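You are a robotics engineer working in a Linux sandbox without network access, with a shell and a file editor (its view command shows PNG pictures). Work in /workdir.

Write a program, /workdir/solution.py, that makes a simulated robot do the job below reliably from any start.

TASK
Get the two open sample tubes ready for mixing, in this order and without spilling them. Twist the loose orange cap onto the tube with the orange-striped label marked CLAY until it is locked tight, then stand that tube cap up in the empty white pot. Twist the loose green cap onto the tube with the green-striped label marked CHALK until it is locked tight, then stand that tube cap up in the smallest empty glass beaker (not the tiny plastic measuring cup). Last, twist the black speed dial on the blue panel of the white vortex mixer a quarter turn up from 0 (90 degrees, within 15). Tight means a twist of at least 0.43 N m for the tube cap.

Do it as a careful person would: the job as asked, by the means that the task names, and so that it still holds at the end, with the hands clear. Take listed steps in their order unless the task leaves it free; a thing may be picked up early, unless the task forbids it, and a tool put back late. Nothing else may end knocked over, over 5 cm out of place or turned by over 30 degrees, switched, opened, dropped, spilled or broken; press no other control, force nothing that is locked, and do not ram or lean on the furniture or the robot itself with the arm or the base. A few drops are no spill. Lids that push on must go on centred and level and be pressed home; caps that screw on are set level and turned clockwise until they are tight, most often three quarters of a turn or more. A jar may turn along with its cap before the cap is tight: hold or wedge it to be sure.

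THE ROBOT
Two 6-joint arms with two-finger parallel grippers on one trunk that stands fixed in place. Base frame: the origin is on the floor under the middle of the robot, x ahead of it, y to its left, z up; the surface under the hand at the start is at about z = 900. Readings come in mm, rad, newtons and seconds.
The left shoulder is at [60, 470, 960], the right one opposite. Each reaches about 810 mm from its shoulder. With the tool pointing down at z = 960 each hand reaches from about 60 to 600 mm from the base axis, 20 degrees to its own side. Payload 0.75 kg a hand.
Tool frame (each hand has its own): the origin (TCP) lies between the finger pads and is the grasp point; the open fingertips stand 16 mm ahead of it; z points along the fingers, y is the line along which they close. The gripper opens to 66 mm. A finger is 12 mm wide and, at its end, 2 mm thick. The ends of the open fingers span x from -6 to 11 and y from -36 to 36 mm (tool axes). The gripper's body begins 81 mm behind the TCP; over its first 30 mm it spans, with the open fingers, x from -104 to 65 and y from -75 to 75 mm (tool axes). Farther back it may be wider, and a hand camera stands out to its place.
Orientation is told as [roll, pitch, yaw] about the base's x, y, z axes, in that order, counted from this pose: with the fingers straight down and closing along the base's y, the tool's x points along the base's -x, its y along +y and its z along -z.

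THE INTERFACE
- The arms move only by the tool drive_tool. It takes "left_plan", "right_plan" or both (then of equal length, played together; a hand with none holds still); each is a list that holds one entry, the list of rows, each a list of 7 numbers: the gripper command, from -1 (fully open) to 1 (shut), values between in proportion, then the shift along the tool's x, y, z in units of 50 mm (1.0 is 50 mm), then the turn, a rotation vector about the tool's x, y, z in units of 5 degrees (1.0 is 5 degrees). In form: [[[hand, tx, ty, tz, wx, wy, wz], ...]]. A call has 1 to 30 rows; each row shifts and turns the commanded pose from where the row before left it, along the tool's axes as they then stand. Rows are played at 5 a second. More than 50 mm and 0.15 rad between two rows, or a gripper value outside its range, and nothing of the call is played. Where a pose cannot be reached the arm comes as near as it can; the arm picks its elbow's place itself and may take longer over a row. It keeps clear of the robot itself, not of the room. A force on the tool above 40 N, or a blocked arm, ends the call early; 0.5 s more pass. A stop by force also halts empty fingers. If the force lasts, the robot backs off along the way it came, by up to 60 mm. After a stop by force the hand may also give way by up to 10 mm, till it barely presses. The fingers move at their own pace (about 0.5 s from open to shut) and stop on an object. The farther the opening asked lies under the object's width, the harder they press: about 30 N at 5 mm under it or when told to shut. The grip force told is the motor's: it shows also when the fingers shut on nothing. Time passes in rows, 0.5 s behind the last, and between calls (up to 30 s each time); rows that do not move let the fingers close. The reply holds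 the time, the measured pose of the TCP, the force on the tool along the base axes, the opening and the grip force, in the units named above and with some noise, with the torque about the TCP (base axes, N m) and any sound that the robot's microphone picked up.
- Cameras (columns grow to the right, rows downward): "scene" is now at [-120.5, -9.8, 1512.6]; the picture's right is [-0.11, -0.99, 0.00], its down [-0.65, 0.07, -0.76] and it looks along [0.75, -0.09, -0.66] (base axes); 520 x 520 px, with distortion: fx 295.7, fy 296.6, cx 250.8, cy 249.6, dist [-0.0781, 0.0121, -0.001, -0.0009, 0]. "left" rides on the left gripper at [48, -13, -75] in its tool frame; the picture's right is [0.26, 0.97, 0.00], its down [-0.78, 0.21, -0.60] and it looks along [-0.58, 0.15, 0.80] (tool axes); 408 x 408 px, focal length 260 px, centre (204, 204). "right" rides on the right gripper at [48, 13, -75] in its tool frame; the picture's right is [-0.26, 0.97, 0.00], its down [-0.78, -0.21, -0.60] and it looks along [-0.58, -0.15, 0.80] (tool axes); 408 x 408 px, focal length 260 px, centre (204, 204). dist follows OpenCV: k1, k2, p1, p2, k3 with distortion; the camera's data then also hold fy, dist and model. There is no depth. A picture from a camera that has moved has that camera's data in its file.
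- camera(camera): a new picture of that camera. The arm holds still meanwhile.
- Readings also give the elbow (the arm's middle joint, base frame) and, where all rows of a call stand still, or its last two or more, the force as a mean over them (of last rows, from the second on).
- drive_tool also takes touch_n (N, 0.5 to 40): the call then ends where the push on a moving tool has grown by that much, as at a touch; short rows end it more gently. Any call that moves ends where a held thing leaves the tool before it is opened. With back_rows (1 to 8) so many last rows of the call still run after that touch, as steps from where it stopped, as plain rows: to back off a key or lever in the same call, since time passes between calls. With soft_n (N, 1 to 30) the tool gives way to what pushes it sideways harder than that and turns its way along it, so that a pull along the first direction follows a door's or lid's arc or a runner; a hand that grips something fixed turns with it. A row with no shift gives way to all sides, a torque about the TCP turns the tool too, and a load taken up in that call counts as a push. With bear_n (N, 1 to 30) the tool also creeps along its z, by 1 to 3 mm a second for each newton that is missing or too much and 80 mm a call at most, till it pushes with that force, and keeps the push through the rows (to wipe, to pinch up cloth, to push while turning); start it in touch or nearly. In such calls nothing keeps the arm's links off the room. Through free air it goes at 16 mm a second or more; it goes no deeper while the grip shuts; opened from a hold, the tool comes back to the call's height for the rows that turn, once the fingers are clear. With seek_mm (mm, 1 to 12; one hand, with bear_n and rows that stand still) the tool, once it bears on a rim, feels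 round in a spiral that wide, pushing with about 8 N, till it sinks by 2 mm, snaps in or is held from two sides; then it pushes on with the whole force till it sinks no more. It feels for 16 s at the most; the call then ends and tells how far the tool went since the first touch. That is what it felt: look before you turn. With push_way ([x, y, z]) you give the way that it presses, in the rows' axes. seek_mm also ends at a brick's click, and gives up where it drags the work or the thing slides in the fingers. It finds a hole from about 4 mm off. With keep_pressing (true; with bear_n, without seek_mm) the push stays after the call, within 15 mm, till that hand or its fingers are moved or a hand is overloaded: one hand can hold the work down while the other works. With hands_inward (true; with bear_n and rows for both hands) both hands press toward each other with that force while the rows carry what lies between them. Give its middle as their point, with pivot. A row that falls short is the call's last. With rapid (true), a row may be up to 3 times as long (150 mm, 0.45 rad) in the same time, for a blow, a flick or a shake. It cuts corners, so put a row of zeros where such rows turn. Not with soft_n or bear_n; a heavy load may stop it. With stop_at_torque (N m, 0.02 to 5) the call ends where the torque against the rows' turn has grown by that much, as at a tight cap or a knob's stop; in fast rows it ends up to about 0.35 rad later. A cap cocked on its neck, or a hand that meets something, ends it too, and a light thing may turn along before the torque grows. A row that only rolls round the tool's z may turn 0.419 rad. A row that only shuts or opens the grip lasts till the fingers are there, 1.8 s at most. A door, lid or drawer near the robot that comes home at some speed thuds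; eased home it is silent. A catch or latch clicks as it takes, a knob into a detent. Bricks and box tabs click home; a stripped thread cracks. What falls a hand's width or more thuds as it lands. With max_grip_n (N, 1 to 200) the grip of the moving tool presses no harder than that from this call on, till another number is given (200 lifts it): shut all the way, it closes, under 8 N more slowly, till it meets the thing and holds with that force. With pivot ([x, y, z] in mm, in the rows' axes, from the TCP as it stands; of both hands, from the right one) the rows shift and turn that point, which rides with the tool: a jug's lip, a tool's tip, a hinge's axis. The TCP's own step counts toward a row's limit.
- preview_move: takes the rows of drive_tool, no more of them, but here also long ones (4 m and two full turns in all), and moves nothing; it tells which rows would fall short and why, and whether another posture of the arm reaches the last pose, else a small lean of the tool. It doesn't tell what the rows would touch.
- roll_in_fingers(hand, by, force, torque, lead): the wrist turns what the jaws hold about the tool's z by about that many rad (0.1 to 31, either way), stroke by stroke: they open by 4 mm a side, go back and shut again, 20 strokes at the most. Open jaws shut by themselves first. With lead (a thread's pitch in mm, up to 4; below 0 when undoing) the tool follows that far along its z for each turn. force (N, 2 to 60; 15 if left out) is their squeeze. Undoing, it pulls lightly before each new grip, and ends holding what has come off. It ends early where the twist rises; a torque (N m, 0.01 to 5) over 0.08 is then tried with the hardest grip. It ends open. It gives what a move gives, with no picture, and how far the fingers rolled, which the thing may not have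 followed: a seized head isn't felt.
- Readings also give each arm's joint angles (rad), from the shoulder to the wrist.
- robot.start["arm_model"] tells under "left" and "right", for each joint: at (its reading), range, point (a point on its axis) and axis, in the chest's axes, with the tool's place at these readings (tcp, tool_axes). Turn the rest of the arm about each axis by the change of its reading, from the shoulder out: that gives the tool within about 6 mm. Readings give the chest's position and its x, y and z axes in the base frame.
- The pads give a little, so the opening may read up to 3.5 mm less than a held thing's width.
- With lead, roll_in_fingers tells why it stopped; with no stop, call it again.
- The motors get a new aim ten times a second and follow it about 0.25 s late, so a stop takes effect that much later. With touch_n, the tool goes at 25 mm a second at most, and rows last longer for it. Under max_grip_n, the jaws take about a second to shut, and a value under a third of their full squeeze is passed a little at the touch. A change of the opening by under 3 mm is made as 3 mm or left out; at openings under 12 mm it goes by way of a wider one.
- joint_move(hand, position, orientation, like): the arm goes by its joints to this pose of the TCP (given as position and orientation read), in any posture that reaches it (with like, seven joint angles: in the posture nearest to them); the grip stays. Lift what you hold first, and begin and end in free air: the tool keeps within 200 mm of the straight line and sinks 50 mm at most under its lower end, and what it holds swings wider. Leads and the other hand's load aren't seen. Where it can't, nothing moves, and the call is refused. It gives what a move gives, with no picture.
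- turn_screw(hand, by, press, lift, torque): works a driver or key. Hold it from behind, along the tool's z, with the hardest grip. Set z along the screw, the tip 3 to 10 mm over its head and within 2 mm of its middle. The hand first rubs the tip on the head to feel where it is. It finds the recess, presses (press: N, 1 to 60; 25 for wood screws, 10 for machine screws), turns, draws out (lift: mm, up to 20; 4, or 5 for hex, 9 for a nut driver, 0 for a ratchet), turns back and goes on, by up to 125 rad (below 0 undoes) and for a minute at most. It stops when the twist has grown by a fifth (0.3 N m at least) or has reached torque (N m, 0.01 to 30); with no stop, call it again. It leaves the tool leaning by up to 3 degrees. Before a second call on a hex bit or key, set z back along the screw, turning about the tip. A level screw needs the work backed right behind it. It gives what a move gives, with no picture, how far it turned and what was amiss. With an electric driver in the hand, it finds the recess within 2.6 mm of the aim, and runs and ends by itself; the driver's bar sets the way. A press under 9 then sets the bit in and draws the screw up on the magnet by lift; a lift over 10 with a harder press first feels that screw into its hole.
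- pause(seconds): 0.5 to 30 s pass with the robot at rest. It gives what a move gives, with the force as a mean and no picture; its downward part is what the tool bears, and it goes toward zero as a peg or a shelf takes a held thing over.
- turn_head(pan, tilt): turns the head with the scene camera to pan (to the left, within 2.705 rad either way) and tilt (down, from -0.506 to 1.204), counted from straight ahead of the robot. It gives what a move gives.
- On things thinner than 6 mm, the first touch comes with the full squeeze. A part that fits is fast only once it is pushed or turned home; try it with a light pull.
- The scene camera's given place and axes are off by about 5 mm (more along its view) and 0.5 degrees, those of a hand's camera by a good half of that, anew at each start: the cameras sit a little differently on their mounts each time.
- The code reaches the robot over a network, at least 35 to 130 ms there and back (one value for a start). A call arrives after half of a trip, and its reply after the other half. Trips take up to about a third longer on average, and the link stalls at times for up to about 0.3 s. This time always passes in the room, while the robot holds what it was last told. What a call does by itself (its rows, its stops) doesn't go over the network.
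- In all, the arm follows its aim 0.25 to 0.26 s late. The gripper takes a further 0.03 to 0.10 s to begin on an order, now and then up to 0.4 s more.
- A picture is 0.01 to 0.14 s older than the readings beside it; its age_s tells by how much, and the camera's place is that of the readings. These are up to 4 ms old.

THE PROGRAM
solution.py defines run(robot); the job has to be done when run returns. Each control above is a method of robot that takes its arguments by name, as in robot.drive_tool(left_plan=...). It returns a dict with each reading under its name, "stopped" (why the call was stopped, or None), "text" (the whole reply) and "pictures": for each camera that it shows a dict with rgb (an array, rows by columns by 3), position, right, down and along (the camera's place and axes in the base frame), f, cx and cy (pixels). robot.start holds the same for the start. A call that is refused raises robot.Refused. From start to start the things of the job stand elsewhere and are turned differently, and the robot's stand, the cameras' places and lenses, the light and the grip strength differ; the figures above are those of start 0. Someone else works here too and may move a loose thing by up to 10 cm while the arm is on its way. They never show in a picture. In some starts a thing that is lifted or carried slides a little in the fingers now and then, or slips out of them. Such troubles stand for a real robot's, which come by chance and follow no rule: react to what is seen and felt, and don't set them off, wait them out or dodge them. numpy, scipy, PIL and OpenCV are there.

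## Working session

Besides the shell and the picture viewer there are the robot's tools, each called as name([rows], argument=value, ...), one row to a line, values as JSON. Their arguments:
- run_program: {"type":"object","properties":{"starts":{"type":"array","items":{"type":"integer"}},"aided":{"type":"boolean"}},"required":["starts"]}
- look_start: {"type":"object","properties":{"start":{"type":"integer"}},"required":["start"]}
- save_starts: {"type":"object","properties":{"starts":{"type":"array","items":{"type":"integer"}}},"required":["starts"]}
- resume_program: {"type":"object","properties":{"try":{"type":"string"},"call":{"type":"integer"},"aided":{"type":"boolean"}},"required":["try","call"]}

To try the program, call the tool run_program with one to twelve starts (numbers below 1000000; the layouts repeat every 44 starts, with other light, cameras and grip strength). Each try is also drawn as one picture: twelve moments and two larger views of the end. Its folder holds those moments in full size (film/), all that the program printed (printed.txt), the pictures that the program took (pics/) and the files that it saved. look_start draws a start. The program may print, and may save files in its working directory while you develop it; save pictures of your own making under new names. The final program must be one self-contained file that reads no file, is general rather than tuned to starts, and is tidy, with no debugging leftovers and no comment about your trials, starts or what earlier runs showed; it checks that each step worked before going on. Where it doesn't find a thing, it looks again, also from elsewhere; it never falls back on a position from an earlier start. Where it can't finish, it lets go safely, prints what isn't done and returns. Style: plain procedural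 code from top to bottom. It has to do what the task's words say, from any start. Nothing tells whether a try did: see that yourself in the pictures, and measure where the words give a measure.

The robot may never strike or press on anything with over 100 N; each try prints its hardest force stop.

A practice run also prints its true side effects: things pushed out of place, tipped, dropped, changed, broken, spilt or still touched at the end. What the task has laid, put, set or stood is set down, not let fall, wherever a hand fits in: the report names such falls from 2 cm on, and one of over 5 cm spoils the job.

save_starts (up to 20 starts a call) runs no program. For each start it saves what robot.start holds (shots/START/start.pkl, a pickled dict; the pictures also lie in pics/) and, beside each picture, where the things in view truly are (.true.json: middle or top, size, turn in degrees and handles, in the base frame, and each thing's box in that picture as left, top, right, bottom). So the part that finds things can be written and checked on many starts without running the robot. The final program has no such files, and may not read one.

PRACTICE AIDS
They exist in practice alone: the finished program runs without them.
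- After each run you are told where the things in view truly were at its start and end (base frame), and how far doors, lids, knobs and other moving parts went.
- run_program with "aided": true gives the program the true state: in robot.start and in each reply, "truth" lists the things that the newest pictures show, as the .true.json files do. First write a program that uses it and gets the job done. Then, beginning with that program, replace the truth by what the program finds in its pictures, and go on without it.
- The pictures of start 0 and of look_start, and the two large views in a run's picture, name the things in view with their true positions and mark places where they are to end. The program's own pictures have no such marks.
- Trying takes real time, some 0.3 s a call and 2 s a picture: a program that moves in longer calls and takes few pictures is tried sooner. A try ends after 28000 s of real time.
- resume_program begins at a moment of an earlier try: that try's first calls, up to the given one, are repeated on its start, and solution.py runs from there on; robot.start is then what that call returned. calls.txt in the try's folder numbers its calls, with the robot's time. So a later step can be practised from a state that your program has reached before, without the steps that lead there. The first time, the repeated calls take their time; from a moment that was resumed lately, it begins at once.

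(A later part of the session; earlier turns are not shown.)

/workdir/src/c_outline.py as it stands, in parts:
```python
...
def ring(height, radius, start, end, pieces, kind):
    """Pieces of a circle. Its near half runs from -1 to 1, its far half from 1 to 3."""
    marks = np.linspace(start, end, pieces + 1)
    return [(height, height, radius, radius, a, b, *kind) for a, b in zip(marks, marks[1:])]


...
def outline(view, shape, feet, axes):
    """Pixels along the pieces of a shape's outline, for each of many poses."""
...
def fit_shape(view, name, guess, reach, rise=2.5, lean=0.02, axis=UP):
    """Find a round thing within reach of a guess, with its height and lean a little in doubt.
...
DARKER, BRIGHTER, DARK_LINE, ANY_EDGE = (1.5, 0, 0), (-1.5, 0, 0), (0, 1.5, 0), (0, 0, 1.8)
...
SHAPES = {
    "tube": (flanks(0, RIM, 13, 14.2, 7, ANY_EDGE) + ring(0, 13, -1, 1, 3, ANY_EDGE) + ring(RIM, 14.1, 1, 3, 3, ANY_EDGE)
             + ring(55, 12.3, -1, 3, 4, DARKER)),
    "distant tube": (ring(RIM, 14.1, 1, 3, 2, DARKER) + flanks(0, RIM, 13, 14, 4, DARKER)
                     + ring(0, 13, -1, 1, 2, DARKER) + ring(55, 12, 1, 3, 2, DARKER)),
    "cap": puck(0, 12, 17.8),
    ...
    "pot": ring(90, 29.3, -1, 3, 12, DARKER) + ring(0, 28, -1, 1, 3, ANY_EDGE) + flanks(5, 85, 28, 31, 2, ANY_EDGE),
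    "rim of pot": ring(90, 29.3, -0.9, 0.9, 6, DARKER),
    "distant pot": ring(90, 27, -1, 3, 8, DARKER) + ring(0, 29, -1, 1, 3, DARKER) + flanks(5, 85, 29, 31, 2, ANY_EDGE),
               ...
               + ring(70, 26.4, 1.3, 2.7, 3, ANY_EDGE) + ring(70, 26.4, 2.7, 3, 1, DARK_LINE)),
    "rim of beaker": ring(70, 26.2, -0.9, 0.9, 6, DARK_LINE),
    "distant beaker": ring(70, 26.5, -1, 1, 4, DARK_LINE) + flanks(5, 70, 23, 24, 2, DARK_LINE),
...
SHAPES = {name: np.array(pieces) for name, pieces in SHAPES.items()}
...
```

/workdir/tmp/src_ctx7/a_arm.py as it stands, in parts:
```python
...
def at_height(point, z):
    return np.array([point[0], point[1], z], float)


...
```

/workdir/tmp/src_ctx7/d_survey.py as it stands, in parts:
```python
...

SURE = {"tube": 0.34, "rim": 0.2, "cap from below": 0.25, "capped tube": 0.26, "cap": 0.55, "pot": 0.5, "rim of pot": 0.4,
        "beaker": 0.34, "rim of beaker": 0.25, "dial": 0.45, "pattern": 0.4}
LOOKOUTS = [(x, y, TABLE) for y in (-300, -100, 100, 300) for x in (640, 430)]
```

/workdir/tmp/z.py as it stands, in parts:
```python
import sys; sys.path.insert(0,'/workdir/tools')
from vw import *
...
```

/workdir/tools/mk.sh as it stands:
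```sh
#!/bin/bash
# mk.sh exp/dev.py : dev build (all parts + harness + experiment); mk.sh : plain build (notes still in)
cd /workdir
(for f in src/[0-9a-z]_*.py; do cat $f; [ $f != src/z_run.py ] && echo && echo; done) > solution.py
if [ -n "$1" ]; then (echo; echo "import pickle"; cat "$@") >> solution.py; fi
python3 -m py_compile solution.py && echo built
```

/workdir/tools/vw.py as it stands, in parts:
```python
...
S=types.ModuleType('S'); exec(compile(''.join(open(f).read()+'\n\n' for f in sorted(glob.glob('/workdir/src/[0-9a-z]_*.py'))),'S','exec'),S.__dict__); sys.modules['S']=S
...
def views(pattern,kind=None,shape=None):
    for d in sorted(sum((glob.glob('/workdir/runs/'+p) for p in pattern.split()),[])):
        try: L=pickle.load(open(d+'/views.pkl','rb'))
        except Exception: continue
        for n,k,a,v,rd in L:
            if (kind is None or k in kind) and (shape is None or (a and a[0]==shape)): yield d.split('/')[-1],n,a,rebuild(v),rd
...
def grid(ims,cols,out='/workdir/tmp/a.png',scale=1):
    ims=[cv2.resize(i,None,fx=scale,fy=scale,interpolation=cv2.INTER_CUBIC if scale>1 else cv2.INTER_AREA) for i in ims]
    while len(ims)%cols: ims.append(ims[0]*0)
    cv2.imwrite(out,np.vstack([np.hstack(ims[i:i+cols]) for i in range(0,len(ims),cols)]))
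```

View /workdir/tmp/a.png

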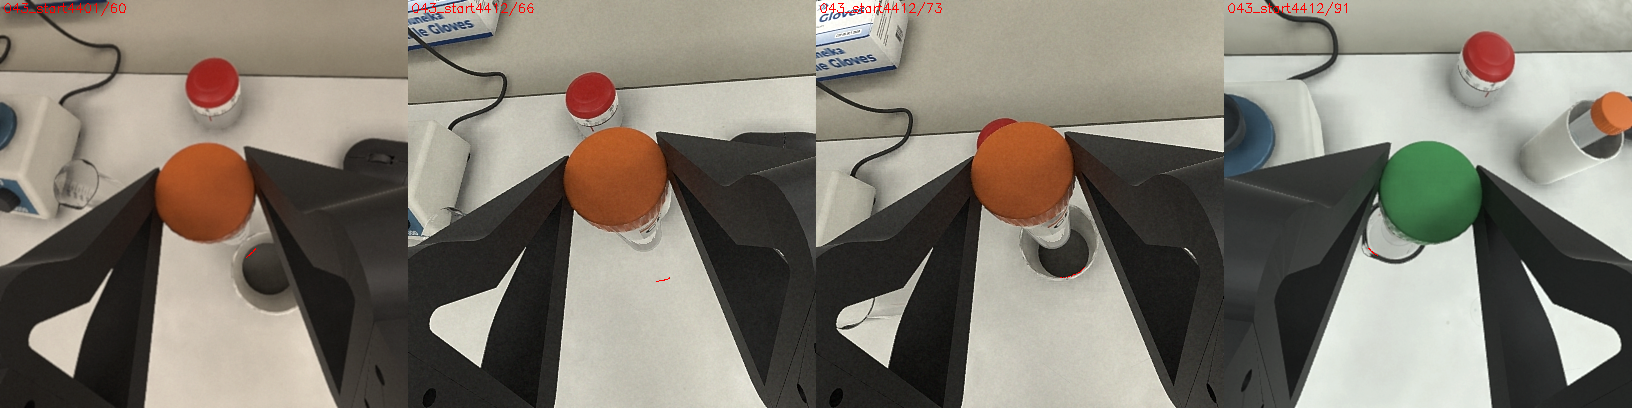

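```bash
cd /workdir; cat > tmp/t1.py <<'E'
import sys; sys.path.insert(0,'/workdir/tools')
from vw import *
r=S.ring
V={'rim of pot':[r(90,29.3,1,3,14,S.DARKER)+r(90,29.3,-1,1,2,S.DARKER)],
   'rim of beaker':[r(70,26.2,1,3,14,S.DARK_LINE)+r(70,26.2,-1,1,2,S.DARK_LINE)]}
for shape in V:
  L=list(views('039* 040* 041* 042*',('measure',),shape))
  for k,var in enumerate(V[shape]):
    rng=np.random.default_rng(0)
    S.SHAPES['x']=np.array(var); tr,fa,dd,ims=[],[],[],[]
    for d,n,a,v,rd in L:
        s,f,ax=S.fit_shape(v,'x',a[4],8,rise=1.2); tr.append(s); dd.append(np.r_[(f-a[4])[:2]+90*ax[:2],(a[2]-a[4])[:2]+90*a[3][:2]])
        im=v['rgb'][...,::-1].copy()
        for p in S.outline(v,S.SHAPES['x'],f[None],ax[None]).reshape(-1,2)[::3]:
            if 0<=p[0]<407 and 0<=p[1]<407: im[int(round(p[1])),int(round(p[0]))]=(0,0,255)
        im=im[120:340,130:350].copy(); cv2.putText(im,'%.2f'%s,(3,12),0,.45,(0,0,255),1); ims.append((s,im))
        for _ in range(4):
            ang=rng.uniform(0,6.28); q=rng.uniform(20,70)
            g=S.at_height(a[4],900)+[q*np.cos(ang),q*np.sin(ang),0]
            s2,f2,_=S.fit_shape(v,'x',g,8,rise=1.2)
            if np.linalg.norm(f2[:2]-f[:2])>8: fa.append(s2)
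    print(shape,k,np.round(np.sort(tr),2).tolist(),'false',np.round(np.sort(fa)[::-1][:12],2).tolist(),len(fa)); print(np.abs(dd).max(0),np.std(dd,0))
    ims.sort(key=lambda t:t[0]); grid([i for _,i in ims[:6]+ims[-1:]],7,'/workdir/tmp/%s.png'%shape[7:])
cv2.imwrite('/workdir/tmp/a.png',np.vstack([cv2.imread('/workdir/tmp/%s.png'%s) for s in ('pot','beaker')]))
E
OMP_NUM_THREADS=1 OPENBLAS_NUM_THREADS=1 python3 tmp/t1.py
```

```text
rim of pot 0 [0.24, 0.25, 0.27, 0.28, 0.29, 0.31, 0.31, 0.31, 0.32, 0.32, 0.33, 0.33, 0.33, 0.33, 0.35, 0.35, 0.36, 0.37, 0.38, 0.39, 0.39, 0.39, 0.42, 0.42, 0.43, 0.45, 0.45, 0.48, 0.49, 0.5, 0.5, 0.54, 0.6] false [0.2, 0.18, 0.18, 0.16, 0.16, 0.14, 0.13, 0.13, 0.13, 0.12, 0.12, 0.12] 132
[2.9 3.3 2.3 3.5] [0.8 1.1 1.  1.2]
rim of beaker 0 [0.19, 0.2, 0.21, 0.21, 0.22, 0.22, 0.22, 0.23, 0.23, 0.23, 0.24, 0.24, 0.24, 0.25, 0.26, 0.26, 0.26, 0.28, 0.29, 0.29, 0.3, 0.3, 0.3, 0.3, 0.31, 0.31, 0.31, 0.31, 0.32, 0.33, 0.33, 0.35] false [0.1, 0.1, 0.08, 0.08, 0.08, 0.07, 0.07, 0.07, 0.07, 0.07, 0.07, 0.06] 128
[4.1 2.3 4.7 3.4] [1.2 0.9 1.2 1.1]
```

View /workdir/tmp/a.png

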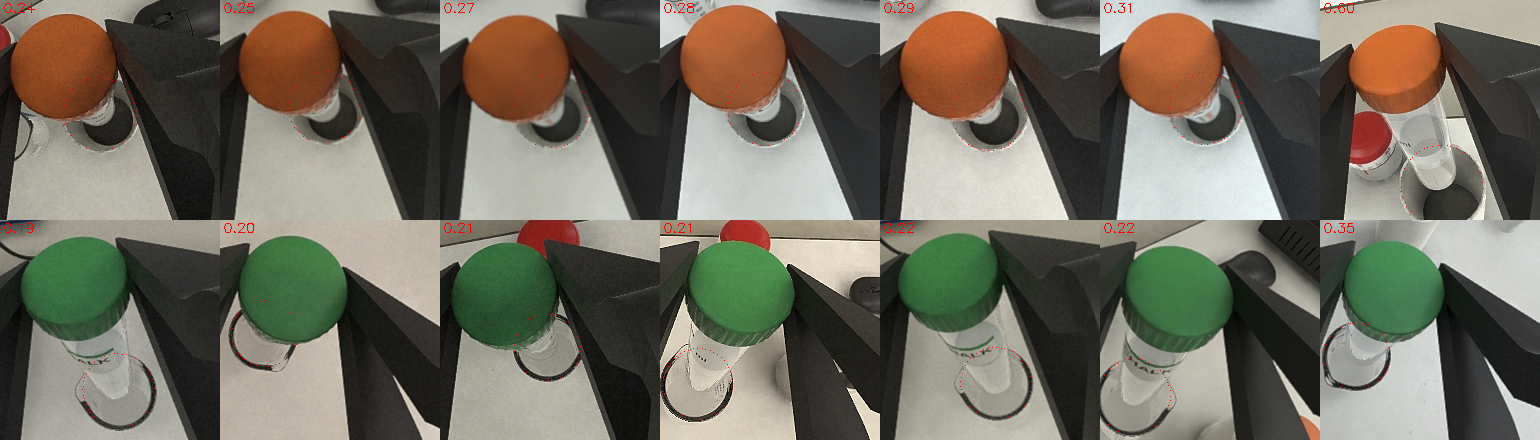

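```bash
cd /workdir; python3 - <<'E'
import re
p='src/c_outline.py'; s=open(p).read()
s=s.replace('"rim of pot": ring(90, 29.3, -0.9, 0.9, 6, DARKER),','"rim of pot": ring(90, 29.3, -1, 1, 2, DARKER) + ring(90, 29.3, 1, 3, 14, DARKER),')
s=s.replace('"rim of beaker": ring(70, 26.2, -0.9, 0.9, 6, DARK_LINE),','"rim of beaker": ring(70, 26.2, -1, 1, 2, DARK_LINE) + ring(70, 26.2, 1, 3, 14, DARK_LINE),')
open(p,'w').write(s)
p='src/d_survey.py'; s=open(p).read()
s=s.replace('"rim of pot": 0.4,','"rim of pot": 0.17,').replace('"rim of beaker": 0.25','"rim of beaker": 0.13')
open(p,'w').write(s)
E
W=170 tools/lg.sh 043_start4425 60 200 | head -70
```

```text
60/142 measure#37 tube  0.47 [373.1,-123.8,899.1] [-0.009,-0.006]
60/142 confirm tube 0.47 [373.1,-123.8,899.1] 0.16
65/148 measure#38 tube  0.62 [408.,326.5,900.6] [0.003,0.005]
65/148 confirm tube 0.62 [408.,326.5,900.6] -0.06
69/159 measure#39 beaker  0.50 [703.9,135.6,899.4] [-0.014,0.002]
69/159 confirm beaker 0.50 [703.9,135.6,899.4] 0.01
70/166 survey#40 orang[342.,11.] green[343.,172.] pot[554.,-27.] dial[579.,262.] CLAY [373.,-124.] CHALK[408.,327.] beake[704.,136.]
70/166 stances None ((left 0.00 0.08 0.00) (right 0.00 1.57 0.00))
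73/170 measure#41 cap  0.92 [342.5,11.,899.5] [0.,0.001]
75/173 measure#42 cap  0.81 [342.4,11.3,898.8] [-0.005,-0.005]
80/178 grip orange cap right 34.60
82/182 INJECT drop
83/182 reply drive_tool None heard: thud
86/186 measure#43 tube  0.51 [372.,-126.3,900.5] [0.01,-0.01]
89/193 measure#44 tube  0.50 [373.3,-124.5,900.] [-0.007,-0.034]
96/200 grip CLAY tube 25.00
106/217 picture#45 
110/227 TROUBLE screw_on the right arm can't reach [ 318.  -34. 1088.]
113/232 STEP screw_on (CLAY tube orange cap)
119/237 confirm orange cap 0.54 [311.,-122.5,900.] 0.20
120/239 survey#46 green[343.,172.] pot[554.,-27.] dial[579.,262.] CLAY [373.,-124.] CHALK[408.,327.] beake[704.,136.] orang[311.,-122.]
120/239 stances (orange cap (left 0.30 1.00 3.14) [315.,-25.,900.]) ((left -0.30 0.08 0.00) None)
123/253 measure#47 cap  0.48 [314.2,-120.7,900.] [-0.005,-0.001]
123/253 TROUBLE screw_on the orange cap isn't where it was
126/262 STEP screw_on (CLAY tube orange cap)
132/267 confirm orange cap 0.53 [311.,-122.5,900.] 0.20
133/269 survey#48 green[343.,172.] pot[554.,-27.] dial[579.,262.] CLAY [373.,-124.] CHALK[408.,327.] beake[704.,136.] orang[311.,-122.]
133/269 stances (orange cap (left 0.30 1.00 3.14) [315.,-25.,900.]) ((left -0.30 0.08 0.00) None)
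136/281 measure#49 cap  0.45 [314.,-120.5,899.8] [0.001,0.001]
136/281 TROUBLE screw_on the orange cap isn't where it was
139/290 STEP screw_on (CLAY tube orange cap)
145/295 confirm orange cap 0.53 [311.,-122.5,900.] 0.20
146/297 survey#50 green[343.,172.] pot[554.,-27.] dial[579.,262.] CLAY [373.,-124.] CHALK[408.,327.] beake[704.,136.] orang[311.,-122.]
146/297 stances (orange cap (left 0.30 1.00 3.14) [315.,-25.,900.]) ((left -0.30 0.08 0.00) None)
149/310 measure#51 cap  0.44 [314.1,-120.6,900.1] [0.003,0.002]
149/310 TROUBLE screw_on the orange cap isn't where it was
152/319 STEP screw_on (CLAY tube orange cap)
158/324 confirm orange cap 0.53 [311.,-122.5,900.] 0.20
159/326 survey#52 green[343.,172.] pot[554.,-27.] dial[579.,262.] CLAY [373.,-124.] CHALK[408.,327.] beake[704.,136.] orang[311.,-122.]
159/326 stances (orange cap (left 0.30 1.00 3.14) [315.,-25.,900.]) ((left -0.30 0.08 0.00) None)
162/339 measure#53 cap  0.47 [314.,-120.8,899.8] [-0.005,-0.005]
162/339 TROUBLE screw_on the orange cap isn't where it was
```

```bash
cd /workdir; ls runs/042_start44*/ | head -20; ls runs | sed 's/_start.*//' | uniq -c | tail -14; cat runs/0{39,40,41,42,43}_*/dbg.txt | grep -E " reply " | sed -E 's/^[0-9/]+ //; s/[0-9.]+/N/g' | cut -c1-110 | sort | uniq -c | sort -rn | head -20; cat runs/0{39,40,41,42}_*/dbg.txt | grep " same " | awk '{print $NF}' | sort -n | head -12 | tr '\n' ' '; grep TROUBLE runs/0{39,40,41,42}_*/dbg.txt | cut -c1-150
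```

```text
runs/042_start4404/:
calls.txt
dbg
dbg.txt
film
film.png
log.pkl
moves.pkl
pics
printed.txt
solution.py
state_123.pkl
state_156.pkl
state_240.pkl
state_275.pkl
state_3.pkl
state_43.pkl
views.pkl

runs/042_start4407/:
      8 030
      4 031
      4 032
      4 033
      4 034
      4 035
      4 036
      1 037
      1 038
      8 039
      1 040
     12 041
     12 042
      8 043
     87 reply drive_tool stopped in row N (right hand): the torque grew by the amount asked; the commanded pose is sto
     58 reply drive_tool stopped in row N (left hand): the torque grew by the amount asked; the commanded pose is  sto
      7 reply drive_tool stopped in row N (left hand): the force on the tool passed its limit at N N (the reading stop
      6 reply drive_tool None right hand out of reach, approached as far as the arm can: row N (row N: the arm can't t
      5 reply drive_tool stopped in row N (right hand): the torque grew by the amount asked; the commanded pose is  st
      5 reply drive_tool stopped in row N (right hand): the force on the tool passed its limit at N N (the readin stop
      5 reply drive_tool None left hand out of reach, approached as far as the arm can: row N (row N: the arm can't ta
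      1 reply drive_tool stopped in row N (left hand): the torque grew by the amount asked; the commanded pose is n st
      1 reply drive_tool None heard: thud
0.61 0.68 0.69 0.77 0.77 0.80 0.81 0.81 0.83 0.88 0.90 0.90 runs/039_start2232/dbg.txt:102/231 TROUBLE screw_on the right arm can't reach [ 331.  -27. 1075.]
runs/039_start2237/dbg.txt:186/316 TROUBLE screw_on the orange cap won't go over the tube's mouth
runs/039_start2237/dbg.txt:418/688 TROUBLE set_dial the dial isn't where it was
runs/039_start2237/dbg.txt:431/716 TROUBLE set_dial the dial isn't where it was
runs/039_start2237/dbg.txt:444/746 TROUBLE set_dial the dial isn't where it was
runs/039_start2237/dbg.txt:457/774 TROUBLE set_dial the dial isn't where it was
runs/039_start2237/dbg.txt:470/803 TROUBLE set_dial the dial isn't where it was
runs/039_start2241/dbg.txt:296/531 TROUBLE screw_on the green cap doesn't get tight
runs/039_start2241/dbg.txt:380/670 TROUBLE set_dial the dial isn't where it was
runs/039_start2241/dbg.txt:393/700 TROUBLE set_dial the dial isn't where it was
runs/039_start2241/dbg.txt:406/729 TROUBLE set_dial the dial isn't where it was
runs/039_start2241/dbg.txt:419/759 TROUBLE set_dial the dial isn't where it was
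runs/039_start2241/dbg.txt:432/788 TROUBLE set_dial the dial isn't where it was
runs/039_start2283/dbg.txt:322/550 TROUBLE set_dial the left hand didn't get hold of the dial
runs/039_start2283/dbg.txt:336/575 TROUBLE set_dial the left hand didn't get hold of the dial
runs/039_start2283/dbg.txt:344/594 TROUBLE set_dial the dial isn't where it was
runs/039_start2283/dbg.txt:365/639 TROUBLE set_dial the right hand didn't get hold of the dial
runs/039_start2283/dbg.txt:381/670 TROUBLE set_dial the right hand didn't get hold of the dial
runs/041_start4413/dbg.txt:146/281 TROUBLE screw_on the orange cap doesn't get tight
runs/041_start4430/dbg.txt:229/416 TROUBLE screw_on the left hand didn't get hold of the green cap
runs/041_start4430/dbg.txt:273/489 TROUBLE screw_on the green cap doesn't get tight
runs/041_start4430/dbg.txt:323/569 TROUBLE screw_on the green cap doesn't get tight
runs/041_start4437/dbg.txt:301/537 TROUBLE screw_on the green cap doesn't get tight
runs/041_start4441/dbg.txt:177/318 TROUBLE stand_in the CLAY tube doesn't go into the pot
```

```bash
cd /workdir; ls runs | grep -E "^04[12]" | sed 's/.*start//' | awk '{print $1%44}' | sort -n | tr '\n' ' '; echo; ls runs | grep -E "^0(39|40|43)" | sed 's/.*start//' | awk '{print $1%44}' | sort -n | tr '\n' ' '; tools/mk.sh exp/dev.py
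```

```text
4 7 8 9 11 13 14 15 16 17 18 19 20 21 24 26 27 28 30 37 39 40 41 43 
0 1 2 3 5 10 12 25 31 32 32 33 34 35 37 39 41 built
```

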